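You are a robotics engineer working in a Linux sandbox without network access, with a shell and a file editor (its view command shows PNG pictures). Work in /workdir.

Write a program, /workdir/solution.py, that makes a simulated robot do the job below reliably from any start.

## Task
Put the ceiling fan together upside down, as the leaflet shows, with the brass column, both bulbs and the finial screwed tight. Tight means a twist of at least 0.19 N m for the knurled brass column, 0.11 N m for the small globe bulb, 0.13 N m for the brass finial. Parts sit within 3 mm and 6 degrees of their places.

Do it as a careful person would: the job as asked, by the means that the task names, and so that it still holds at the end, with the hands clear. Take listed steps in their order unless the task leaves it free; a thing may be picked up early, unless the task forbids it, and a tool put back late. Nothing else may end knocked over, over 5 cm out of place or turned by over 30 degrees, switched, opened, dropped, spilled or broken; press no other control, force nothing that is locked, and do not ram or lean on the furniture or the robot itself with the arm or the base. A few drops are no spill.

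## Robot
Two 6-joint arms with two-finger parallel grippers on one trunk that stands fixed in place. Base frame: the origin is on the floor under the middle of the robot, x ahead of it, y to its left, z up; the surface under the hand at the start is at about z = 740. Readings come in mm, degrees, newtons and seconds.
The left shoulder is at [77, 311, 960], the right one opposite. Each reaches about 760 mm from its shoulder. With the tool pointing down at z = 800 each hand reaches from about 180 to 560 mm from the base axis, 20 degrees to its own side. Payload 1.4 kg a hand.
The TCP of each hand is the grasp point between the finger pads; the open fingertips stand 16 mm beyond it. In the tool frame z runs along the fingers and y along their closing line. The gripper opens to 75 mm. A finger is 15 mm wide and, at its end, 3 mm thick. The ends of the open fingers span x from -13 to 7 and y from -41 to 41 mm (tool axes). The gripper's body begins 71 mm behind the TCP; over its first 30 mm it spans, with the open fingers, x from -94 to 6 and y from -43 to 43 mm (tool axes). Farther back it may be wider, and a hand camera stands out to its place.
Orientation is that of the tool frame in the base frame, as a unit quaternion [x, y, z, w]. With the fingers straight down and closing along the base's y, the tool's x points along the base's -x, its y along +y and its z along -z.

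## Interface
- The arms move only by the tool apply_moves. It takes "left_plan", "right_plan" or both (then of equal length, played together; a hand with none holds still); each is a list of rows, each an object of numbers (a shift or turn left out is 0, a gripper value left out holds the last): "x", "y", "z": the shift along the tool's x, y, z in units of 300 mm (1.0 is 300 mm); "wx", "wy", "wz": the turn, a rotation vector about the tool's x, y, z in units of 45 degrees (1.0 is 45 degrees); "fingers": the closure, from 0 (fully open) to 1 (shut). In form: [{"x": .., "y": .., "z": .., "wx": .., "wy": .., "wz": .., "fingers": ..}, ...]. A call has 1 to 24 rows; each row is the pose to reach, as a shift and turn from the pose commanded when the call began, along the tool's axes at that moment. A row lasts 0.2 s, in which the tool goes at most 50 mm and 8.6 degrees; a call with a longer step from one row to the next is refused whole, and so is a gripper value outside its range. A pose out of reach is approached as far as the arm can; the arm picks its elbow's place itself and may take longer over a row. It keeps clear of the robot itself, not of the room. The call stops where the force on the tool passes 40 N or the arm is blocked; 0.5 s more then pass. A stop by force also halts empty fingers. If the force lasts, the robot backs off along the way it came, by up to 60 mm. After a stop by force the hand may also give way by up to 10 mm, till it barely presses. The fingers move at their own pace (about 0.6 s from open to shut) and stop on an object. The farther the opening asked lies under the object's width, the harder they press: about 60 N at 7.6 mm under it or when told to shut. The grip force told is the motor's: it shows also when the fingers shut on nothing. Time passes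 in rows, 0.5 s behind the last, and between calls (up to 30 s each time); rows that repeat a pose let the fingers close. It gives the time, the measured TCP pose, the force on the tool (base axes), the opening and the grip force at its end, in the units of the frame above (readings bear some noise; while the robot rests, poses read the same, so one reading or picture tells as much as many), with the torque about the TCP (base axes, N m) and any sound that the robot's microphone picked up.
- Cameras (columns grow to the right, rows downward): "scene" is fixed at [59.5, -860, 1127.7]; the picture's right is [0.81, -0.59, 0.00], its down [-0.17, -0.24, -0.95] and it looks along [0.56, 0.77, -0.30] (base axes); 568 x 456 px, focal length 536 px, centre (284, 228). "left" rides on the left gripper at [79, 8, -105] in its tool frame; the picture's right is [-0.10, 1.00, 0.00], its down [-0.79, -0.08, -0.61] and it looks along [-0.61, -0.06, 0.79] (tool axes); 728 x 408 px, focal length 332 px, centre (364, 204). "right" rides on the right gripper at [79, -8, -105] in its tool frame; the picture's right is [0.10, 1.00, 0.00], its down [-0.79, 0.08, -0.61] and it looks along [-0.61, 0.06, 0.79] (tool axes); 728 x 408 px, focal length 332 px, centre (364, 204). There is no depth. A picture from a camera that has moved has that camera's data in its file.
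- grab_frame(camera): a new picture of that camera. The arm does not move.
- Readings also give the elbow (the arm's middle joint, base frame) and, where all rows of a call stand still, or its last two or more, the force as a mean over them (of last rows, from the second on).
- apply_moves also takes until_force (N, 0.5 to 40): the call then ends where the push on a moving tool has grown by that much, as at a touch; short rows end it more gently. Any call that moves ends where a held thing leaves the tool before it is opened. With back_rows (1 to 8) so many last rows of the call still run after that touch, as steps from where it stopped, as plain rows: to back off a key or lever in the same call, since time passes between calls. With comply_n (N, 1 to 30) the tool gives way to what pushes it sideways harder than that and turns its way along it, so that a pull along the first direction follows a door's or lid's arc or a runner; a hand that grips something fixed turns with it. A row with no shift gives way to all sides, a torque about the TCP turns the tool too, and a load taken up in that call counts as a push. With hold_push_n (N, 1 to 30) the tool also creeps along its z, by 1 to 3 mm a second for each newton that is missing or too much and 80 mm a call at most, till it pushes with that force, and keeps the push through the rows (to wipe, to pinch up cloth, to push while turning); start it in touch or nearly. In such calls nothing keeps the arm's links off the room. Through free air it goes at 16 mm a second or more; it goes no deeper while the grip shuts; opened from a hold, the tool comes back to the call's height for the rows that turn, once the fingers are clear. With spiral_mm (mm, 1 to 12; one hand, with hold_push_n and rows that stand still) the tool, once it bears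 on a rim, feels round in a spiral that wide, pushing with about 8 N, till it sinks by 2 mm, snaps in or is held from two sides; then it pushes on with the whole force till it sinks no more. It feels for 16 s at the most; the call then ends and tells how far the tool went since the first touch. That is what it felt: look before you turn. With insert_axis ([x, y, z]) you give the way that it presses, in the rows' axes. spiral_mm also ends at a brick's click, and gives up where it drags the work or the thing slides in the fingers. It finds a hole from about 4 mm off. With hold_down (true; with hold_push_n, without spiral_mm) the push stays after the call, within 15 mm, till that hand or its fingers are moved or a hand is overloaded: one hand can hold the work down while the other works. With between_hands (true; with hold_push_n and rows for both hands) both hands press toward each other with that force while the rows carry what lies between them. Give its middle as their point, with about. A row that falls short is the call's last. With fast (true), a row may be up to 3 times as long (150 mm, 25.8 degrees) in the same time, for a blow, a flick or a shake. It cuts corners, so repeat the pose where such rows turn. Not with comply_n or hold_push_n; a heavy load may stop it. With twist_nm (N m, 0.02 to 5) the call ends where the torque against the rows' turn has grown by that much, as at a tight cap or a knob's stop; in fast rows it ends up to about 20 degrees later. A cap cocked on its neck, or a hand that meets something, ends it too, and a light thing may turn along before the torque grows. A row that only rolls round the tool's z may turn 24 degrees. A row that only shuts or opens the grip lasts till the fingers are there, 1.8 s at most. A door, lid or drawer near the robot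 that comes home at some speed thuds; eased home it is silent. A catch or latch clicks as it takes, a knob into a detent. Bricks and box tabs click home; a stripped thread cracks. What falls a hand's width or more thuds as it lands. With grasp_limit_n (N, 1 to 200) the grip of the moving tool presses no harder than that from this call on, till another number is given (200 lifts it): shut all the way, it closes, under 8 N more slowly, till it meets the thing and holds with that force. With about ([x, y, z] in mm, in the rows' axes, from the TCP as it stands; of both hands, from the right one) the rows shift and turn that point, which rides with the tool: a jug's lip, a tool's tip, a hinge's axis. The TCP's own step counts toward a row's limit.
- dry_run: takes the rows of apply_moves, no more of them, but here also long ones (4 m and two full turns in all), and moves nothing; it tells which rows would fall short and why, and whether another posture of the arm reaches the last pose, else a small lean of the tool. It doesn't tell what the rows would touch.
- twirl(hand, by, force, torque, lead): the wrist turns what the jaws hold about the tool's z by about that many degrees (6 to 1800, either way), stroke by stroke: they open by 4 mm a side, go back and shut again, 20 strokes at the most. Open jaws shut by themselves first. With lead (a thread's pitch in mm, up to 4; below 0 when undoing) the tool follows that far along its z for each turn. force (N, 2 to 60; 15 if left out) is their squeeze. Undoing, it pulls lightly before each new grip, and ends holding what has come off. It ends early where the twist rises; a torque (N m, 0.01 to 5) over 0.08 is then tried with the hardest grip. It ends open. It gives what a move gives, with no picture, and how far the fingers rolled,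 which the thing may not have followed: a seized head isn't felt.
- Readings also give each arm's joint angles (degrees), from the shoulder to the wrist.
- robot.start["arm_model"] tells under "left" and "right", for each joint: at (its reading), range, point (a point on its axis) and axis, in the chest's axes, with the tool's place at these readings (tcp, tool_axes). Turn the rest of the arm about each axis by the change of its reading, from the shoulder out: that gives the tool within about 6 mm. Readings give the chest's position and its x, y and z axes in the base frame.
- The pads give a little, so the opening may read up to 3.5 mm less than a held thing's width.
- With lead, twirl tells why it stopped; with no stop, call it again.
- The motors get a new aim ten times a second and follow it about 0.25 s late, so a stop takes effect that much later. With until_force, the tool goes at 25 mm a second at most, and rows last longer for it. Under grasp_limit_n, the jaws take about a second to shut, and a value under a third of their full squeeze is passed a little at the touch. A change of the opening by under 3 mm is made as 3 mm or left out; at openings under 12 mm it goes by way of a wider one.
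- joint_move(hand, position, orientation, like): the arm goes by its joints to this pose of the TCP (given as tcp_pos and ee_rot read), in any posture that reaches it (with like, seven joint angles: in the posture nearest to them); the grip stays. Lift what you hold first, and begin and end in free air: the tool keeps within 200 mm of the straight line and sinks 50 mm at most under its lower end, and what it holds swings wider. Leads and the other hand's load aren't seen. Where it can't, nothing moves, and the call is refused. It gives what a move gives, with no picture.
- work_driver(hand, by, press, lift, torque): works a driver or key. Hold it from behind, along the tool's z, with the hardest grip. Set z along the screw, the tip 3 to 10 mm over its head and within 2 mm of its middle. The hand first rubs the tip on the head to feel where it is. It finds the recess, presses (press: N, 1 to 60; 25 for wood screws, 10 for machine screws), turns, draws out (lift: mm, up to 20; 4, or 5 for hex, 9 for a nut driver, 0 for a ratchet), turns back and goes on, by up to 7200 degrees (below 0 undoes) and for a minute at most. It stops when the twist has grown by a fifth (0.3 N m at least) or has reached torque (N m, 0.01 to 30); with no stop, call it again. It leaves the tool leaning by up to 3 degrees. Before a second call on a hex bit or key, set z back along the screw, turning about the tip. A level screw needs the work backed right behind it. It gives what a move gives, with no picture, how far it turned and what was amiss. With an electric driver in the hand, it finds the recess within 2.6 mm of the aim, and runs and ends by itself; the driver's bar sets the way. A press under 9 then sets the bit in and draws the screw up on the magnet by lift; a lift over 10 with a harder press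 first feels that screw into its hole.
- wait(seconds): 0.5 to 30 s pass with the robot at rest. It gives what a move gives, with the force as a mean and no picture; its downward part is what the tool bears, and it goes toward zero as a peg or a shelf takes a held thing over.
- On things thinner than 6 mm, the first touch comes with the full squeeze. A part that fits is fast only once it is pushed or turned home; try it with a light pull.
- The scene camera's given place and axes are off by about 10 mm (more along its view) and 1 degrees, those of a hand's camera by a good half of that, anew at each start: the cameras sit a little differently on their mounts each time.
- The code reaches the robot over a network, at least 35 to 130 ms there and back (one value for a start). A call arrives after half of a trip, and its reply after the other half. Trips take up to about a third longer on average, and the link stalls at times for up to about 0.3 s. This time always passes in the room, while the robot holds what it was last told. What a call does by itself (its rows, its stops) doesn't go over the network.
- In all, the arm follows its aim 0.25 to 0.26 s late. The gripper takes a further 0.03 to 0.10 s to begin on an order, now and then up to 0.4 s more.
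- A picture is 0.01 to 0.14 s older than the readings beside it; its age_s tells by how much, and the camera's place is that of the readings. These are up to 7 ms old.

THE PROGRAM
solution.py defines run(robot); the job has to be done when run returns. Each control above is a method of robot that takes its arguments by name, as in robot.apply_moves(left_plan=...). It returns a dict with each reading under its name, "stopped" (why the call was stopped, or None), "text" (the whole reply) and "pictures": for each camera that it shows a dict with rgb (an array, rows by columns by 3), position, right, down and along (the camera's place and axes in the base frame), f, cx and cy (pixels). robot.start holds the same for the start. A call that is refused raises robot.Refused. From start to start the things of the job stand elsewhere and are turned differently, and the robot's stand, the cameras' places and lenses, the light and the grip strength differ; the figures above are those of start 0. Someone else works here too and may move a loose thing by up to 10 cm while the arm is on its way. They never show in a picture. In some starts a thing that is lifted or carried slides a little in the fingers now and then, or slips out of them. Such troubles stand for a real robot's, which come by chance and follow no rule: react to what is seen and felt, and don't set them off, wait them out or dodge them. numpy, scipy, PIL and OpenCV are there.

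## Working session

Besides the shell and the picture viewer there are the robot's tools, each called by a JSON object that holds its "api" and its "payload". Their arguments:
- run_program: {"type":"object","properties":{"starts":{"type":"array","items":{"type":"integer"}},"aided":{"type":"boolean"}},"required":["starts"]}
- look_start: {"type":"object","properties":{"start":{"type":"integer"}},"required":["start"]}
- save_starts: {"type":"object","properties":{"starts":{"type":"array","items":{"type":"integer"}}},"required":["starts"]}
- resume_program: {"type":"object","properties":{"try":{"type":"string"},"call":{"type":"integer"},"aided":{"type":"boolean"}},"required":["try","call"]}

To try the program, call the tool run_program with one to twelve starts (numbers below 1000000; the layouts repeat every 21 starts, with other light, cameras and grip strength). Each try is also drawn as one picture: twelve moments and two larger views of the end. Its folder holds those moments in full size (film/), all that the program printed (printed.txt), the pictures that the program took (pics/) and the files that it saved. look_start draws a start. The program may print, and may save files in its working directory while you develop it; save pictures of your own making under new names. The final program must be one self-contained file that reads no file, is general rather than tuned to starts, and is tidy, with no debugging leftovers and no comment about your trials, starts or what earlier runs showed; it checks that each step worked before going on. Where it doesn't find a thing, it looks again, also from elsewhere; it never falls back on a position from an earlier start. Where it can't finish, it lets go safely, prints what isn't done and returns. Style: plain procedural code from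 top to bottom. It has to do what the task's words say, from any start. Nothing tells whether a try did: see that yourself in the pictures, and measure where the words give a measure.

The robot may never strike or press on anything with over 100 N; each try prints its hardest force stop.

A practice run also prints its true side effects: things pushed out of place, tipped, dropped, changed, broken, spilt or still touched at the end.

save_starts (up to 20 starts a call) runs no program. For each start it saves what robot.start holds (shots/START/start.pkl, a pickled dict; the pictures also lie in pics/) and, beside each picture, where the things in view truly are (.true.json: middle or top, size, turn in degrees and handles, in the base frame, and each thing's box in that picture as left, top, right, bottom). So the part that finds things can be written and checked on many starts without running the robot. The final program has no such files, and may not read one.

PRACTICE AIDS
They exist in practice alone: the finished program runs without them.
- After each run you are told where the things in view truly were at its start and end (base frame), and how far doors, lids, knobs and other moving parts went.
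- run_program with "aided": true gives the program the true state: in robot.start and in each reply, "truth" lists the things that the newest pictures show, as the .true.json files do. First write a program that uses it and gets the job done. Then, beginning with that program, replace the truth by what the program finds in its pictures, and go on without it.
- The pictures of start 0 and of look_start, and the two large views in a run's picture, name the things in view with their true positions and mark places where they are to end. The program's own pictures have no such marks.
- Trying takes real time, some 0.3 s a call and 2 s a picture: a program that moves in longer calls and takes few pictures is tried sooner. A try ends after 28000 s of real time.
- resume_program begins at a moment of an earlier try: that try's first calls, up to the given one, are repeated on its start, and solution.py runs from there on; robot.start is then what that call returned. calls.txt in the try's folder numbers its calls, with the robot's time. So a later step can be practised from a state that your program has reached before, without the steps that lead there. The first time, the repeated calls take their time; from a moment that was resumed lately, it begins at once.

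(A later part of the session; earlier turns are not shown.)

```bash
cd /workdir; cat src/g_*.py src/h_*.py src/i_*.py
```

```text
# ---------------------------------------------------------------- room to move
# Scenes are lists of (shape, pose) that an arm has to keep clear of.

PEDESTAL = bulk(block(-200, 160, 500, 600, 870))
FELT_BODY = bulk(block(-245, 245, 520, -30, 0))
TABLE_BODY = bulk(block(-400, 600, 900, -40, TABLE - FELT))
WALL = bulk(block(-600, 600, 100, -9, 150))


def other_hand(hand):
    return HANDS[hand == "left"]


def ground():
    return [(FELT_BODY, pose_of_frame("board")), (TABLE_BODY, pose_of_frame("board"))]


def body_of(name, pose=None):
    return SHAPES[kind_of(name)], pose_of_frame(name) if pose is None else pose


def scene_of(without=(), arm=None):
    """The standing parts, what may lie beyond the board's sides and back, and an arm with its load."""
    scene = [body_of(name) for name in parts()
             if name not in without and (job.frames[name][0] not in HANDS or job.frames[name][0] == arm)]
    walls = pose_of_frame("board") @ np.array([shift(780 * Y), shift(-780 * Y), shift(420 * X) @ spin(Z, 90)])
    return scene + [(PEDESTAL, np.eye(4))] + [(WALL, pose) for pose in walls] + (arm_shapes(arm) if arm else [])


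def skin_of(shape):
    if "skin" not in shape:
        shape["skin"] = skin(shape, 30 if any(shape is link for link in ARM_SHAPES.values()) else 9)
    return shape["skin"]


def gaps(points, scene, reach):
    """For each row of points, its least distance to the scene, up to reach."""
    least = np.full(len(points), float(reach))
    rows, points = np.repeat(np.arange(len(points)), points.shape[1]), points.reshape(-1, 3)
    order = np.argsort(points[:, 2])
    rows, points = rows[order], points[order]
    for shape, pose in scene:
        corners = apply(pose, np.vstack(shape["solids"]))
        low, high = corners.min(0) - reach, corners.max(0) + reach
        below = points[:np.searchsorted(points[:, 2], high[2])]
        near = np.flatnonzero(((below > low) & (below < high)).all(1))
        local = apply(inv(pose), points[near])
        for planes, middle, radius in hulls(shape) if len(near) else []:
            close = np.flatnonzero(length(local - middle) < radius + reach)
            np.minimum.at(least, rows[near[close]], (local[close] @ planes[:, :3].T + planes[:, 3]).max(1))
    return least


def points_of(bodies, links):
    return np.concatenate([apply(links[:, link] @ pose, skin_of(shape)) for shape, link, pose in bodies], 1)


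def clearance(hand, angles, scene, reach=30):
    """The room that the arm and its load have in each of these postures."""
    points = points_of(bodies_of(hand)[1:], true_links(hand, np.reshape(angles, (-1, 6))))
    return gaps(points.astype(np.float32), scene + ground(), reach).reshape(np.shape(angles)[:-1])


def comfort(hand, stages, scene, close, opening):
    """How well the empty hand can pass through stages of poses, from 0 (not at all) to 1.

    The fingertips have to keep well off the scene, but may come near the ground and the close bodies.
    """
    close = close + ground()
    angles = angles_for(hand, np.asarray(stages))
    ease = ((leeway(angles).min(0) - 1) / 12).clip(0, 1)
    least = np.ones(len(ease))
    for postures in angles:
        able = np.flatnonzero(ease * least)
        if len(able):
            links = true_links(hand, postures[able])
            points = points_of(bodies_of(hand, opening)[1:5], links).astype(np.float32)
            tips = length(points[0] - links[0, 6, :3, 3]) < opening / 2 + 18
            rooms = [(gaps(points[:, tips], close, 3) - 0.3) / 2, (gaps(points[:, tips], scene, 8) - 1) / 7,
                     (gaps(points[:, ~tips], scene + close, 12) - 2) / 10]
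            least[able] = np.minimum(least[able], np.clip(rooms, 0, 1).prod(0))
    return ease * least


def leeway(angles):
    """How far a posture is from the joints' limits."""
    return np.minimum(angles - LOWEST, HIGHEST - angles).min(-1)


def between(a, b, step):
    """Postures from a to b, without a, at most step degrees apart."""
    count = int(np.abs(b - a).max() / step) + 1
    return a + (b - a) * np.arange(1, count + 1)[:, None] / count


def straight(a, b, step=4.0):
    """Poses on the straight way from a to b, without a."""
    way, swing = b[:3, 3] - a[:3, 3], turn_of(b @ inv(a))
    count = int(max(length(way), 2 * length(swing)) / step) + 1
    part = np.arange(1, count + 1)[:, None] / count
    return shift(way * part) @ turn(swing * part, a[:3, 3]) @ a


def route(hand, goal):
    """A path of postures to the goal that keeps clear of everything, by a lazily checked road map."""
    scene, ends = scene_of(arm=other_hand(hand)), np.array([job.angles[hand], goal])
    room = clearance(hand, ends, scene)
    tools = true_links(hand, ends)[:, 6]
    lifted = angles_for(hand, shift(np.outer([25, 50, 90, 150], Z))[:, None] @ tools)
    lifted = np.vstack([*lifted, *(ends - np.outer([6, 15, 30], np.eye(6)[1])[:, None])])
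    dice = np.random.default_rng(0)
    around = ends[0] + dice.random((160, 1)) * (ends[1] - ends[0]) + dice.normal(size=(160, 6)) * 18 - [0, 18, 0, 0, 0, 0]
    nodes, checked = ends, {}
    for more, wanted in ((ends[:0], 20), (lifted, 20), (around[:40], 20), (around[40:], 20), (ends[:0], 6)):
        more = more[leeway(more) > -5].clip(LOWEST, HIGHEST)
        nodes = np.vstack([nodes, more[clearance(hand, more, scene) > 15] if len(more) else more])
        costs = 10 + length((nodes[:, None] - nodes) * [1.5, 1.5, 1.2, 0.7, 0.7, 0.5])
        for _ in range(40):
            for a, b in [pair for pair, least in checked.items() if least < wanted]:
                costs[a, b] = costs[b, a] = np.inf
            before = dijkstra(costs, indices=1, return_predecessors=True)[1]
            if before[0] < 0:
                break
            stops = [0]
            while stops[-1] != 1:
                stops.append(before[stops[-1]])
            for pair in zip(stops, stops[1:]):
                if pair not in checked:
                    path = between(*nodes[list(pair)], 2.5)
                    away = length(true_links(hand, path)[:, None, 6, :3, 3] - tools[:, :3, 3])
                    rooms = clearance(hand, path, scene, reach=20)
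                    checked[pair] = np.where(rooms < (room - 2 + 0.15 * away).min(1), rooms, 20).min()
                if checked[pair] < wanted:
                    break
            else:
                return nodes[stops[1:]]
    raise Failed("no free way for the %s arm" % hand)


# ---------------------------------------------------------------- moving the soft arms
# A joint is a spring with friction, so its aim has to lead the wanted angle: by the friction
# in the direction of motion, by its speed, and by the torque that it is to give.

STIFFNESS = np.array([1.4, 1.4, 1.4, 0.175, 0.175, 0.175])      # N m per degree
FRICTION = np.array([0.5, 0.05, 0.3, 0.65, 0.62, 0.6])          # degrees
LOAD_FRICTION = np.array([0, 0.155, 0.13, 0.15, 0.15, 0])       # degrees per N m
SAG = np.array([0, -0.15, -0.2, 0.1, 0, 0])                     # degrees
LEAD = np.array([0.06, 0.06, 0.06, 0.18, 0.2, 0.2])             # seconds
ROW = 0.2                                                       # seconds


def tool_of(hand):
    return pose_of_frame(hand)


def aim_at_rest(hand):
    """Makes the commanded pose known again, by commanding the one that the hand has."""
    pose = link_poses(hand, job.angles[hand])[6]
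    job.aims[hand] = pose
    try:
        take_readings(job.robot.joint_move(hand=hand, position=pose[:3, 3].tolist(),
                                           orientation=Rotation.from_matrix(pose[:3, :3]).as_quat().tolist()))
    except job.robot.Refused:
        pass


def play(hand, aims, **options):
    """Sends joint aims as rows, adding rows where a step would be too long."""
    poses = [job.aims[hand]]
    for pose in link_poses(hand, np.clip(aims, LOWEST - [0, 0, 7, 0, 0, 0], HIGHEST))[:, 6]:
        step = six_of(inv(poses[-1]) @ pose)
        count = int(max(length(step[:3]) / 48, length(step[3:]) / 8.3)) + 1
        poses += [poses[-1] @ nudge(step * k / count) for k in range(1, count)] + [pose]
    for first in range(1, len(poses), 24):
        rows = six_of(inv(poses[first - 1]) @ np.array(poses[first:first + 24])) / [300, 300, 300, 45, 45, 45]
        plan = [dict(zip(("x", "y", "z", "wx", "wy", "wz"), row)) for row in rows.tolist()]
        take_readings(job.robot.apply_moves(**{hand + "_plan": plan}, **options))
        job.aims[hand] = poses[first + len(plan) - 1]
        if job.reply["stopped"]:
            reason = job.reply["stopped"]
            aim_at_rest(hand)
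            raise Failed("the %s arm was stopped: %s" % (hand, reason))


def drive(hand, angles, push=0 * Z, twist=0.0, free=True):
    """Takes the joints through one posture a row, pressing with a force and a twist about the vertical.

    It leaves them at rest. After a free move it learns how much more lead each joint needs hereabouts.
    """
    moves = np.diff(np.vstack([job.angles[hand], angles]), axis=0)
    sides, run = np.sign(moves.round(3)) * (np.abs(moves).sum(0) > 0.15), np.abs(moves[0])
    for k in range(1, len(sides)):
        sides[k] = np.where(sides[k], sides[k], sides[k - 1])
        run = np.abs(moves[k]) + run * (sides[k] == sides[k - 1])
    more = job.more_lead[hand] * np.exp(-np.abs(angles - job.angles[hand]) / 30)[:, None]
    poses = link_poses(hand, angles)
    torques = joint_torques(poses, poses[:, 6, :3, 3], push[..., None, :], twist * Z) - load_torques(hand, poses)
    resting = angles + torques / STIFFNESS + SAG + more.mean(1)
    friction = FRICTION + LOAD_FRICTION * np.abs(weight_torques(hand, angles)) + (more[:, 1] - more[:, 0]) / 2
    moving = resting + friction * sides
    speeds = (moves + np.vstack([moves[1:], np.zeros(6)])) / 2 / ROW
    job.more_lead[hand] = more[-1]
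    play(hand, np.vstack([moving + LEAD * speeds, moving[-1], moving[-1], resting[-1]]))
    if free:
        short = (angles[-1] - job.angles[hand]).clip(-0.7, 0.7) * (run > 0.55)
        more[-1, (sides[-1] > 0) * 1, range(6)] += short * [0.6, 0.7, 0.7, 0.4, 0.4, 0.5]
        job.more_lead[hand] = more[-1].clip(-1, 1)


def follow(hand, path, pace=1.0, **options):
    """Moves through a path of postures, easing in and out."""
    corners = np.vstack([job.angles[hand], path])
    path = np.vstack([corners[0]] + [between(a, b, 2.0) for a, b in zip(corners, corners[1:])])
    tools = link_poses(hand, path)[:, 6]
    steps = six_of(inv(tools[:-1]) @ tools[1:])
    rows = np.maximum.reduce([length(steps[:, :3]) / 34, length(steps[:, 3:]) / 6.5, np.abs(np.diff(path, axis=0)).max(1) / 8])
    gone = np.r_[0, np.cumsum(rows + 1e-6)] / pace
    count = int(gone[-1]) + 2
    speed = np.minimum(np.minimum(np.arange(count) + 0.7, np.arange(count)[::-1] + 0.5) / 2, 1)
    marks = np.cumsum(speed) / speed.sum() * gone[-1]
    drive(hand, np.array([np.interp(marks, gone, joint) for joint in path.T]).T, **options)


def settle(hand, goal, joints=(0, 1, 2, 3, 4, 5)):
    """Backs these joints off and brings them to a nearby goal from above, the same way each time."""
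    chosen = np.isin(range(6), joints)
    backs = np.outer([0.8, 1, 1, 0.55, 0.2, 0], [0.6, 0.8, 0.8, 1.2, 1.1, 1.1])
    drive(hand, np.where(chosen, goal - backs, job.angles[hand]))


def slide(hand, tool, pace=0.5, **options):
    """Moves the tool straight to a pose."""
    follow(hand, angles_for(hand, straight(tool_of(hand), tool)), pace, **options)


def travel(hand, angles):
    if np.abs(angles - job.angles[hand]).max() > 0.5:
        follow(hand, route(hand, angles), free=False)


def pause(seconds=0.5):
    take_readings(job.robot.wait(seconds=seconds))


def set_fingers(hand, opening, squeeze=200):
    take_readings(job.robot.apply_moves(**{hand + "_plan": [dict(fingers=1 - opening / 75)]}, grasp_limit_n=squeeze))


def picture_from(hand):
    return prepare(job.robot.grab_frame(camera=hand)["pictures"][hand])


def viewpoint(hand, target, score, scene, distances=(190, 250, 320, 400), pitches=(35, 50, 65, 80, 95), swept=()):
    """A posture from which the hand's camera has a free view of the target points, and that scores well."""
    middle = target.mean(0)
    yaw, pitch, distance = (a.ravel() for a in np.meshgrid(
        heading(middle - SHOULDERS[hand]) + np.arange(-75, 76, 15), pitches, distances))
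    tools = tool_pose(0 * Z, yaw, pitch)
    eyes = middle - rotate(tools, [-0.37, 0, 0.93]) * distance[:, None]
    tools[:, :3, 3] = eyes - rotate(tools, job.frames[hand + " camera"][1][:3, 3])
    angles = angles_for(hand, tools)
    scores = score(eyes) - np.abs(angles - job.angles[hand]).max(1) / 400
    order = np.flatnonzero(leeway(angles) > 4)
    best = (-np.inf, None)
    for k in order[np.argsort(-scores[order])][:60]:
        if scores[k] > best[0] and clearance(hand, angles[k], [*scene, *swept]) >= 25:
            behind = np.zeros(len(target), bool)
            for shape, pose in scene:
                behind |= hidden(apply(inv(pose), target), apply(inv(pose), eyes[k]), shape, -0.5)
            best = max(best, (scores[k] - 2 * behind.mean(), angles[k]), key=lambda pair: pair[0])
    return best[1]


# ---------------------------------------------------------------- finding the parts
# Tints are brightness, red over green and green over blue, as logarithms against the felt's. Each kind of part
# has a spot with the tints that it may show there, and ways to rest, each with the headings to try.

TINTS = dict(felt=(0, 0, 0), shadow=(-0.5, 0.04, 0.03), white=(0.12, -0.07, -0.13), black=(-1.1, -0.06, -0.14),
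             red=(-0.5, 0.16, -0.14), amber=(0.1, 0.17, 0.36), brass=(-0.55, 0.26, 1.0))
SPOTS = dict(motor=(130 * Z, "black"), pan=(3 * Z + 28 * X, "white"), cover=(10 * Z - 42 * X, "white"),
             shade=(50 * Z, "amber"), column=(28 * Z, "brass"), paddle=(170 * X, "red white"),
             washer=(6 * Z - 10 * X, "black"), bulb=(38.6 * Z, "white"), finial=(9 * Z, "brass"))
RESTS = dict(motor=[(np.eye(4), range(0, 90, 15))], pan=[(np.eye(4), range(0, 180, 20))],
             cover=[(np.eye(4), [0])], shade=[(np.eye(4), [0])], washer=[(np.eye(4), [0])],
             column=[(np.eye(4), [0]), (shift(12.05 * Z) @ spin(Y, 90) @ shift(-28 * Z), range(0, 360, 15))],
             bulb=[(shift(16 * Z) @ spin(Y, 74) @ shift(-38.6 * Z), range(0, 360, 20))],
             finial=[(np.eye(4), [0]), (shift(11.8 * Z) @ spin(Y, 90) @ shift(-9 * Z), range(0, 360, 20))],
             paddle=[(shift(5 * Z) @ spin(Y, 4) @ spin(X, -11) @ shift(-170 * X), range(0, 360, 5))])
STANDS = [shift(-200.3, y, 24.4) @ spin(Y, 3) for y in (-450, -325, 325, 450)]
NAMES = ["motor", "shade", "pan", "cover", "column", "paddle 1", "paddle 2", "paddle 3", "paddle 4",
         "washer", "finial", "bulb 1", "bulb 2"]


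def grid(half_x, half_y, step):
    x, y = np.meshgrid(np.arange(-half_x, half_x + 1, step), np.arange(-half_y, half_y + 1, step))
    return np.c_[x.ravel(), y.ravel(), np.zeros(x.size)]


def tints_at(picture, points, blinds):
    """The tints at these points in the camera's frame, and which of the points are in plain view."""
    pixels = project(picture, points)
    shown = inside(picture, pixels) & (points[:, 2] > 25)
    for shape, pose, margin in blinds:
        shown[shown] = ~hidden(apply(inv(pose), points[shown]), inv(pose)[:3, 3], shape, margin)
    columns, rows = np.round(pixels * shown[:, None]).astype(int).T
    return np.log(picture["rgb"][rows, columns] + 4) @ [[0.5, 1, 0], [0.5, -1, 1], [0, 0, -1]], shown


def resting_place(name, pose):
    """A part's place on the board. On the felt its height and tilt are known; over the edge or beside it, less so."""
    extent = np.abs(apply(pose, skin_of(SHAPES[kind_of(name)]))).max(0)
    if name == "motor":
        return "board", pose, [30, 30, 0.2, 0.1, 0.1, 8]
    if kind_of(name) == "paddle":
        return "board", pose, [6, 6, 5, 6, 6, 4]
    if extent[0] > 241 or extent[1] > 516:
        return "board", shift(-4 * Z) @ pose, [6, 6, 4, 14, 14, 10]
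    tilt = 0.2 if pose[2, 2] > 0.999 else 1.5
    return "board", pose, [6, 6, 0.3, tilt, tilt, 10]


def likely_poses(picture, camera, name):
    """Resting poses on the board at which the picture shows the tint and the lines of a part, the best first."""
    back = inv(pose_of_frame(camera + " camera"))
    board = back @ pose_of_frame("board")
    blinds = [(shape, back @ pose, margin + 3) for shape, pose, margin in blinds_for(camera, name)]
    tints, shown = tints_at(picture, apply(board, grid(230, 500, 20)), blinds)
    if shown.sum() < 10:
        return []
    palette = np.median(tints[shown], 0) + np.array(list(TINTS.values()))
    (spot, own), found = SPOTS[kind_of(name)], []
    for rest, headings in RESTS[kind_of(name)]:
        points = grid(252, 620, 4) - 24 * X + Z * apply(rest, spot)[2]
        seen, height = apply(board, points), inv(board)[2, 3]
        tints, shown = tints_at(picture, seen * height / max(height - points[0, 2], 1), blinds)
        nearest = np.array(list(TINTS))[length((tints[:, None] - palette) * [0.25, 1, 1]).argmin(1)]
        points = points[shown & np.isin(nearest, own.split()) & (length(seen) < 650)]
        tiles = np.unique(points // 90, axis=0, return_inverse=True)[1].ravel()
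        for tile in np.flatnonzero(np.bincount(tiles) > 2):
            for turned in spin(Z, list(headings)) @ rest:
                poses = shift(points[tiles == tile] - apply(turned, spot)) @ turned
                lines = visible_lines(picture, SHAPES[kind_of(name)], board @ poses[len(poses) // 2], [])
                if lines["weights"].sum() > 8:
                    some = {key: values[::1 + len(values) // 50] for key, values in lines.items()}
                    scores = (overlap(picture, some, board @ poses, 2.5) - 0.3) * np.sqrt(lines["weights"].sum())
                    found.append((scores.max(), poses[scores.argmax()]))
    return [pose for _, pose in sorted(found, key=lambda pair: -pair[0])[:10]]


def plain_amount(name):
    """How much of a part's lines has to be in view to tell whether it is there."""
    return 16 if WEIGHTS.get(kind_of(name), 20) < 0.5 else 40


def hunt(picture, camera, name):
    """Searches a picture for a part whose place is not known. A paddle is sought in its stand first."""
    if kind_of(name) == "paddle":
        attach(name, "board", STANDS[int(name[-1]) - 1], [1.5, 1.5, 1, 2, 1.5, 2])
        seen = fit(picture, camera, name)
        if seen.share > 0.4 and seen.amount > 50:
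            return sight(picture, camera, name)
        del job.frames[name]
        if seen.amount < 50:
            return seen
    places = [resting_place(name, pose) for pose in likely_poses(picture, camera, name)]
    if places:
        seen = try_places(picture, camera, name, places)
        if seen.share > 0.42 and seen.amount > plain_amount(name):
            return sight(picture, camera, name)
        del job.frames[name]
        return seen
```

```bash
cd /workdir; cat src/j_*.py src/k_*.py
```

```text
# ---------------------------------------------------------------- choosing grasps and places
# A grasp is a pose of the tool in the part's frame. For each kind: the point gripped, where that lies between the
# pads, the part's width there, the squeeze, the step between like grasps round it, and the hand's pitches, best first.
# A seat is a place in the fan: its height on the part that carries it, how far above that the hole is entered,
# how far above it the way down begins, the point of the part that enters, and how far off that may be.

def grip(point, pad, width, opening, squeeze, step, pitches):
    return SimpleNamespace(point=point, pad=np.array(pad), width=width, opening=opening, squeeze=squeeze,
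                           step=step, pitches=pitches)


def seat(carrier, height, entry, above, tip, slack, play):
    return SimpleNamespace(carrier=carrier, height=height, entry=entry, above=above, tip=tip * Z, slack=slack,
                           play=np.repeat(play, [2, 1, 2, 1]))


GRIPS = dict(motor=grip(125 * Z, (-4, 0, 3), 12, 40, 200, 90, (44, 52, 36, 60)),
             paddle=grip(26 * X + 8 * Z, (-3, 0, 6), 17, 38, 200, 180, (-12, -16, -8, -20, -4, 0, 6)),
             cover=grip(26 * Z, (-3, 0, 6), 54, 72, 60, 15, (48, 54, 42, 36, 60)),
             pan=grip(18.5 * Z, (-3, 0, 5), 32, 48, 60, 90, (48, 52, 44, 56, 38)),
             column=grip(34 * Z, (-3, 0, 8), 24, 46, 60, 15, (48, 54, 42, 60, 66, 72, 78)),
             bulb=grip(38.6 * Z, (-2, 0, 4), 32, 46, 25, 15, (58, 64, 52, 70, 46)),
             shade=grip(99.5 * Z, (-1, 0, 8), 38, 60, 60, 15, (60, 64, 56, 68, 50)),
             washer=grip(8.8 * Z, (0, 0, 11), 34, 52, 30, 15, (46, 50, 42, 38)),
             finial=grip(11 * Z, (-1, 0, 9), 24, 42, 40, 15, (62, 68, 56, 50, 74)))
SEATS = dict(paddle=seat("motor", SOCKET_TOP + 2, 19, 45, -21, 0.7, (3, 3, 2.5, 3)),
             cover=seat("motor", COLLAR_TOP, 71.4, 100, 0, 1.5, (1, 0.4, 0.3, 1)),
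             pan=seat("motor", 134.4, 37.6, 65, 0, 0.8, (0.3, 0.4, 0.4, 2)),
             column=seat("motor", 160.3, 11.7, 40, 0, 0.8, (0.4, 1, 0.5, 1)),
             bulb=seat("pan", 13.8, 10.1, 35, 1, 1, (0.6, 1.5, 1, 1)),
             shade=seat("column", -22.8, 36, 140, 88, 0.5, (0.4, 0.7, 1.5, 1)),
             washer=seat("column", 81.3, 19.6, 45, 0, 0.7, (0.8, 0.7, 1, 1)),
             finial=seat("column", 90.2, 10.7, 35, 0, 0.8, (0.4, 1, 1, 1)))
THREADS = dict(column=(0.19, 9), bulb=(0.11, 7), finial=(0.13, 0))      # tight twist, and how far below the grip to roll
ORDER = ["paddle 1", "paddle 2", "paddle 3", "paddle 4", "cover", "pan", "column", "bulb 1", "bulb 2", "shade",
         "washer", "finial"]
LIFTS = np.array([0, 25, 55])
STROKE = 21.0                           # how far a finger slides along a part that it rolls
SITE = np.array([478, 0, FELT])         # where both arms can work round the fan's axis


def is_round(name):
    return GRIPS[kind_of(name)].step < 90


def level(name):
    """Turns a round part's frame about its axis, so that its x points down or else ahead."""
    parent, pose = job.frames[name]
    if is_round(name):
        job.frames[name] = (parent, pose @ spin(Z, heading((0.1 * X - Z) @ pose_of_frame(name)[:3, :3])))


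def fitting_grasps(name):
    """The grasps with which a part can be put into the fan, and the merit of each."""
    own = GRIPS[kind_of(name)]
    yaw, rank = (a.ravel() for a in np.meshgrid(np.arange(0, 360, own.step), range(len(own.pitches))))
    return tool_pose(own.point, yaw, np.array(own.pitches)[rank]) @ shift(-own.pad), 0.88 ** rank


def moving_grasps(name):
    """The grasps with which a part can be moved to another spot, and the merit of each."""
    own, pose, (grasps, merit) = GRIPS[kind_of(name)], pose_of_frame(name), fitting_grasps(name)
    if not is_round(name):
        return grasps, merit
    hands = [(pitch, 0, own.pad, 1) for pitch in (0, 15, 30, 42, 50)]
    if kind_of(name) == "bulb":
        hands += [(pitch, roll, np.array([3, 0, depth]), 0.8 - depth / 30) for depth in (6, 9, 12)
                  for pitch, roll in ((52, 0), (55, 0), (57, 15), (57, -15), (59, 25), (59, -25))]
    grasps, merits = [grasps], [0.8 * merit]
    for pitch, roll, pad, worth in hands:
        tools = tool_pose(apply(pose, own.point), heading(pose[:3, 1]) + np.arange(0, 360, 10), pitch)
        more = inv(pose) @ tools @ spin(Z, roll) @ shift(-pad)
        askew = np.abs(more[:, 2, 1])
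        keep = askew < (0.94 if kind_of(name) == "bulb" else 0.2)
        grasps.append(more[keep])
        merits.append(worth * (1 - askew[keep] ** 2))
    return np.vstack(grasps), np.concatenate(merits)


def retreat(tools):
    """The way along which a tool comes to a grasp and leaves it."""
    return unit(Z - 0.7 * tools[..., :3, 2])


def grasp_comfort(hand, name, pose, grasps, scene=None):
    """How well the open hand gets to each grasp of a part at this pose; a straight wrist and level jaws are best."""
    tools, scene = pose @ grasps, scene_of([name]) if scene is None else scene
    stages = shift(np.multiply.outer(LIFTS, retreat(tools))) @ tools
    merit = (1 - np.abs(joint_angles(hand, tools)[:, 4:]).sum(1) / 500) * (1 - np.abs(tools[:, 2, 1]))
    return merit * comfort(hand, stages, scene, [body_of(name, pose)], GRIPS[kind_of(name)].opening)


def comfort_at_fan(hand, name, stages):
    fan = ["motor", *job.done]
    return comfort(hand, stages, scene_of([name, *fan]), [body_of(part) for part in fan], GRIPS[kind_of(name)].width + 12)


def seat_poses(name):
    """The poses in which a part may sit in its seat, in the base frame."""
    carrier, pose = job.seats[name]
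    return pose_of_frame(carrier) @ pose @ spin(Z, np.arange(0, 360, dict(paddle=360, pan=180).get(kind_of(name), 10)))


def best_seat_pose(hand, name, grasp):
    """The comfort and the pose of the best way to seat a part that is held with this grasp."""
    own, poses = SEATS[kind_of(name)], seat_poses(name)
    heights = [own.entry - 5 if kind_of(name) in THREADS else 0, own.entry, own.above + 10]
    stages = shift(np.outer(heights, Z))[:, None] @ poses @ grasp
    wrist = np.abs(joint_angles(hand, poses @ grasp)[:, 4:]).sum(1)
    scores = comfort_at_fan(hand, name, stages) * (1 - wrist / 400)
    return scores.max(), poses[scores.argmax()]


def best_fitting_grasp(name):
    """The score, hand and grasp with which a part is best taken from where it is and seated."""
    level(name)
    grasps, merit = fitting_grasps(name)
    best = (0, None, None)
    for hand in HANDS:
        scores = merit * grasp_comfort(hand, name, pose_of_frame(name), grasps)
        for k in np.argsort(-scores)[:12]:
            if scores[k] > best[0]:
                found = (scores[k] * best_seat_pose(hand, name, grasps[k])[0], hand, grasps[k])
                best = max(best, found, key=lambda plan: plan[0])
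    return best


def fan_at(pose, paddles=(-150, -60, 30, 120)):
    """The motor with paddles in these sockets, as a scene."""
    sockets = spin(Z, list(paddles)) @ shift(SOCKET_AT, 0, SOCKET_TOP) if len(paddles) else []
    return [(SHAPES["motor"], pose)] + [(SHAPES["paddle"], pose @ socket) for socket in sockets]


def swept_by_fan():
    """What the motor and its paddles will yet pass through, as a scene."""
    if all(name in job.done for name in ORDER[:4]):
        return []
    way = [body for pose in straight(pose_of_frame("motor"), job.site, 25) for body in fan_at(pose, ())]
    return way + fan_at(job.site, (-150, *range(-90, 121, 15)))


def later_comfort(name, pose):
    """How well a part at this pose can be taken when its turn comes."""
    gone = ["motor", *ORDER[:ORDER.index(name) + 1]]
    scene = scene_of([name]) if kind_of(name) == "paddle" else scene_of(gone) + fan_at(job.site)
    grasps, merit = fitting_grasps(name)
    return max((merit * grasp_comfort(hand, name, pose, grasps, scene)).max() for hand in HANDS)


def gap_of(name, poses, scene, reach):
    return gaps(apply(np.reshape(poses, (-1, 4, 4)), skin_of(SHAPES[kind_of(name)])), scene, reach)


def free_poses(hand, name):
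    """Poses in which a part could be laid on the felt near an arm, the roomiest first."""
    board = pose_of_frame("board")
    size = 45 if kind_of(name) == "paddle" else length(skin_of(SHAPES[kind_of(name)])[:, :2]).max()
    spots = apply(board, grid(200 - size, 480 - size, 20))
    out = length((spots - SHOULDERS[hand])[:, :2])
    able = (out > 270) & (out < 480 + 2 * size)
    spots, out = spots[able], out[able]
    scene = scene_of([name]) + swept_by_fan()
    room = gaps(spots[:, None] + np.outer([8, 22, 50, 85], Z), scene, size + 60) - size
    poses = []
    for _ in range(7 if len(spots) else 0):
        k = np.argmax(room - np.abs(out - 380) / 8)
        if room[k] > 15:
            yaws = heading(spots[k] - SHOULDERS[hand]) + np.array([0, 30, -30, 60, -60, 90, -90, 135, -135, 180])
            poses += [pose for rest, _ in RESTS[kind_of(name)] for pose in shift(spots[k]) @ spin(Z, yaws) @ rest]
        room[length(spots - spots[k]) < 45] = -np.inf
    poses = np.reshape(poses, (-1, 4, 4))
    if not len(poses):
        return poses
    on_board = (np.abs(apply(inv(board) @ poses, skin_of(SHAPES[kind_of(name)]))[..., :2]) < [240, 515]).all((1, 2))
    return poses[on_board & (gap_of(name, poses, scene, 10) >= 10)]


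def best_move(name, hands, grasps, merits):
    """The score, hand, grasp and new pose with which a part is best laid down for later.

    The merits tell for each hand how good each grasp is to begin with.
    """
    best = (0, None, None, None)
    for hand, merit in zip(hands, merits):
        good = np.argsort(-merit)[:16]
        for pose in free_poses(hand, name) if merit.max() > best[0] else []:
            scores = merit[good] * grasp_comfort(hand, name, pose, grasps[good])
            if scores.max() > best[0]:
                found = (scores.max() * (0.02 + later_comfort(name, pose)), hand, grasps[good[scores.argmax()]], pose)
                best = max(best, found, key=lambda plan: plan[0])
            if best[0] > 0.5 * merit.max():
                break
    return best


def choose_site():
    """Where to stand the motor: near the best spot and, if it can be, clear of the other parts."""
    spots = SITE + grid(45, 30, 3)
    costs = length(spots - SITE)
    costs[length(spots - apply(pose_of_frame("board"), DOWEL)) < 88] = np.inf
    for name in NAMES[1:]:
        costs += 12 * (gap_of(name, shift(-spots) @ pose_of_frame(name), fan_at(np.eye(4), ()), 20) < 9)
    job.site = shift(spots[costs.argmin()])


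def best_stand(name, nominal):
    """The motor's pose, near the nominal one, in which a paddle is best put into its socket."""
    shifts, turns = grid(36, 36, 12), np.arange(-12, 13, 4)
    poses = (shift(shifts)[:, None] @ nominal @ spin(Z, turns)).reshape(-1, 4, 4)
    scores, (grasps, merit) = np.zeros(len(poses)), fitting_grasps(name)
    stages = shift(np.outer([0, SEATS["paddle"].above + 10], Z))[:, None] @ poses @ job.seats[name][1]
    for hand in HANDS:
        ease = leeway(angles_for(hand, stages[:, :, None] @ grasps)).min(0).clip(0, 14)
        scores = np.maximum(scores, (ease * merit * grasp_comfort(hand, name, pose_of_frame(name), grasps)).max(1))
    scores = (scores + 0.01) * (1 - length(shifts)[:, None] / 150 - np.abs(turns) / 100).ravel()
    scores[length(poses[:, :3, 3] - apply(pose_of_frame("board"), DOWEL)) < 88] = 0
    others = [part for part in NAMES[1:] if is_loose(part) and part != name]
    sockets = [heading(job.seats[part][1][:3, 3]) for part in job.done]
    for k in np.argsort(-scores)[:40]:
        way = [body for pose in straight(pose_of_frame("motor"), poses[k], 20) for body in fan_at(pose, sockets)]
        way += fan_at(poses[k], [heading(job.seats[name][1][:3, 3])])
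        if all(gap_of(part, pose_of_frame(part), way, 10) > 6 for part in others):
            return poses[k]
    return nominal


def best_shove(goal):
    """The hand and the grasp that take the motor farthest toward a pose, and how far along the way that is."""
    now, (grasps, merit) = pose_of_frame("motor"), fitting_grasps("motor")
    way, best = straight(now, goal, 12), (0, None, None, None)
    for hand in HANDS:
        scores = merit * grasp_comfort(hand, "motor", now, grasps)
        eased = np.minimum.accumulate(leeway(angles_for(hand, way[:, None] @ grasps)), 0) > 6
        gains = eased.mean(0) ** 2 * np.sqrt(scores)
        k = gains.argmax()
        if gains[k] > best[0]:
            best = (gains[k], hand, grasps[k], way[eased[:, k].sum() - 1])
    return best[1:]


def best_turning_grasp(name):
    """The hand and the grasp that have most room to roll a part down its thread, and then to tighten it."""
    grasps, merit = fitting_grasps(name)
    ahead = shift(unit(grasps[:, :3, 2] * [1, 1, 0]) * STROKE)
    lowered = shift(-THREADS[kind_of(name)][1] * Z)
    stages = [pose @ step @ grasps for pose in (pose_of_frame(name), seat_pose(name))
              for step in (np.eye(4), lowered @ ahead, spin(Z, -20))]
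    best = (0, None, None)
    for hand in HANDS:
        wrist = np.abs(joint_angles(hand, stages[0])[:, 4:]).sum(1)
        scores = np.sqrt(merit) * comfort_at_fan(hand, name, stages) * (1 - wrist / 250)
        best = max(best, (scores.max(), hand, grasps[scores.argmax()]), key=lambda plan: plan[0])
    if best[1] is None:
        raise Failed("no hand has room to turn the %s" % name)
    return best[1:]


# ---------------------------------------------------------------- looking

def look(hand, *names):
    """Learns from a new picture where the fan and these parts are. Returns the fit of the last one."""
    picture = picture_from(hand)
    return [sight(picture, hand, name) for name in ["motor", "board", *job.done, *names]][-1]


def is_loose(name):
    return name in job.frames and job.frames[name][0] == "board"


def forget(name):
    job.last_seen[name] = apply(pose_of_frame(name), middle_of(name))
    del job.frames[name]


def scan(hand, sought=None):
    """Looks in a new picture for every part, and anew for those that have left their places and for the sought one."""
    picture = picture_from(hand)
    for name in ["motor", "board", *NAMES[1:]]:
        if name not in job.frames:
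            hunt(picture, hand, name)
        elif name == sought and is_loose(name):
            seek(picture, hand, name)
        elif name == "board" or job.frames[name][0] not in HANDS:
            seen = sight(picture, hand, name)
            if is_loose(name) and seen.share < 0.25 and seen.amount > plain_amount(name):
                seek(picture, hand, name)


def seek(picture, camera, name):
    """Finds a loose part again, whether or not it has been moved. One that is gone is forgotten."""
    pose = job.frames[name][1]
    if name == "motor":
        kept = job.cov.copy()
        loosen(name, [45, 45, 0, 0, 0, 10])
        if sight(picture, camera, name, 0.5).share < 0.5:
            job.cov = kept
        return
    places = [("board", pose, resting_place(name, pose)[2])]
    seen = try_places(picture, camera, name, places)
    if seen.share < 0.65:
        places += [resting_place(name, other) for other in likely_poses(picture, camera, name)
                   if length(apply(other, middle_of(name)) - apply(pose, middle_of(name))) < 140]
        seen = try_places(picture, camera, name, places, favour=0.1)
    if sight(picture, camera, name, 0.35).share < 0.35 and seen.amount > plain_amount(name):
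        job.frames[name] = ("board", pose)
        forget(name)


def park(hand):
    """Takes an arm up beside the body, from where its camera overlooks its side of the board."""
    travel(hand, angles_for(hand, tool_pose(np.array([300, 350, 1020]) * mirror(hand), 0, 10)))


def survey():
    """Looks the board over with both hands."""
    for hand in HANDS:
        for point, yaw, pitch in [((340, 130, 1020), -20, 5), ((500, 230, 1020), -10, 25), ((470, 400, 1000), 10, 20)]:
            travel(hand, angles_for(hand, tool_pose(point * mirror(hand), yaw * mirror(hand)[1], pitch)))
            scan(hand)
        park(hand)
        scan(hand)


def find(name):
    """Looks closely at one patch of the table after another till a part is found."""
    spots = apply(pose_of_frame("board"), grid(190, 540, 95)) + 12 * Z
    while name not in job.frames and len(spots):
        spot = spots[length(spots - job.last_seen.get(name, SITE)).argmin()]
        spots = spots[length(spots - spot) > 100]
        hand = HANDS[int(spot[1] < 0)]
        park(other_hand(hand))
        angles = viewpoint(hand, spot + grid(40, 40, 40), lambda eyes: unit(eyes - spot)[:, 2] - length(eyes - spot) / 500,
                           scene_of(arm=other_hand(hand)), distances=(250, 320, 400), pitches=(0, 15, 35, 50, 65))
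        if angles is not None:
            travel(hand, angles)
            scan(hand)
    if name not in job.frames:
        raise Failed("the %s is nowhere to be seen" % name)


def grips(hand, name):
    return -5 < job.reply[hand + "_opening"] - GRIPS[kind_of(name)].width < 3.5


def check_hold(hand, name):
    """Makes sure that the hand still holds the part, and sees whether it has slid in the fingers."""
    if not grips(hand, name):
        raise Failed("the %s has left the hand" % name)
    picture = picture_from(hand)
    loosen(name, [0.15, 0.05, 0.15, 0.1, 0.2, 0.1])
    hold, kept, seen = job.frames[name][1], job.cov.copy(), fit(picture, hand, name)
    lower_down = shift(-5 * tool_of(hand)[2, :3] * [1, 0, 1]) @ hold
    slid = try_places(picture, hand, name, [(hand, lower_down, [7, 0.7, 7, 2, 7, 2])])
    if slid.evidence < seen.evidence + 0.05 * seen.amount:
        job.frames[name], job.cov = (hand, hold), kept
    for part in [name, "motor", "board", *job.done]:
        sight(picture, hand, part)


def watch(hand, name, pose):
    """Takes a hand to where its camera sees the other one seat a part at this pose, from the side."""
    holder, own = other_hand(hand), SEATS[kind_of(name)]
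    mouth = apply(pose, own.tip) + own.entry * Z
    across = unit(pose_of_frame(holder + " camera")[:3, 3] - mouth)
    ways = true_links(holder, posture_for(holder, name, shift(np.outer([0, own.entry], Z)) @ pose))
    swept = [(shape, links[link] @ at) for links in ways for shape, link, at in bodies_of(holder)]

    def score(eyes):
        rays = unit(eyes - mouth)
        return -length(eyes - mouth) / 300 - np.abs(rays @ across) - np.abs(rays[:, 2] - 0.25)

    angles = viewpoint(hand, mouth + np.vstack([grid(8, 8, 16), 8 * Z, 16 * Z]), score, scene_of(arm=holder), swept=swept)
    if angles is not None:
        travel(hand, angles)
```

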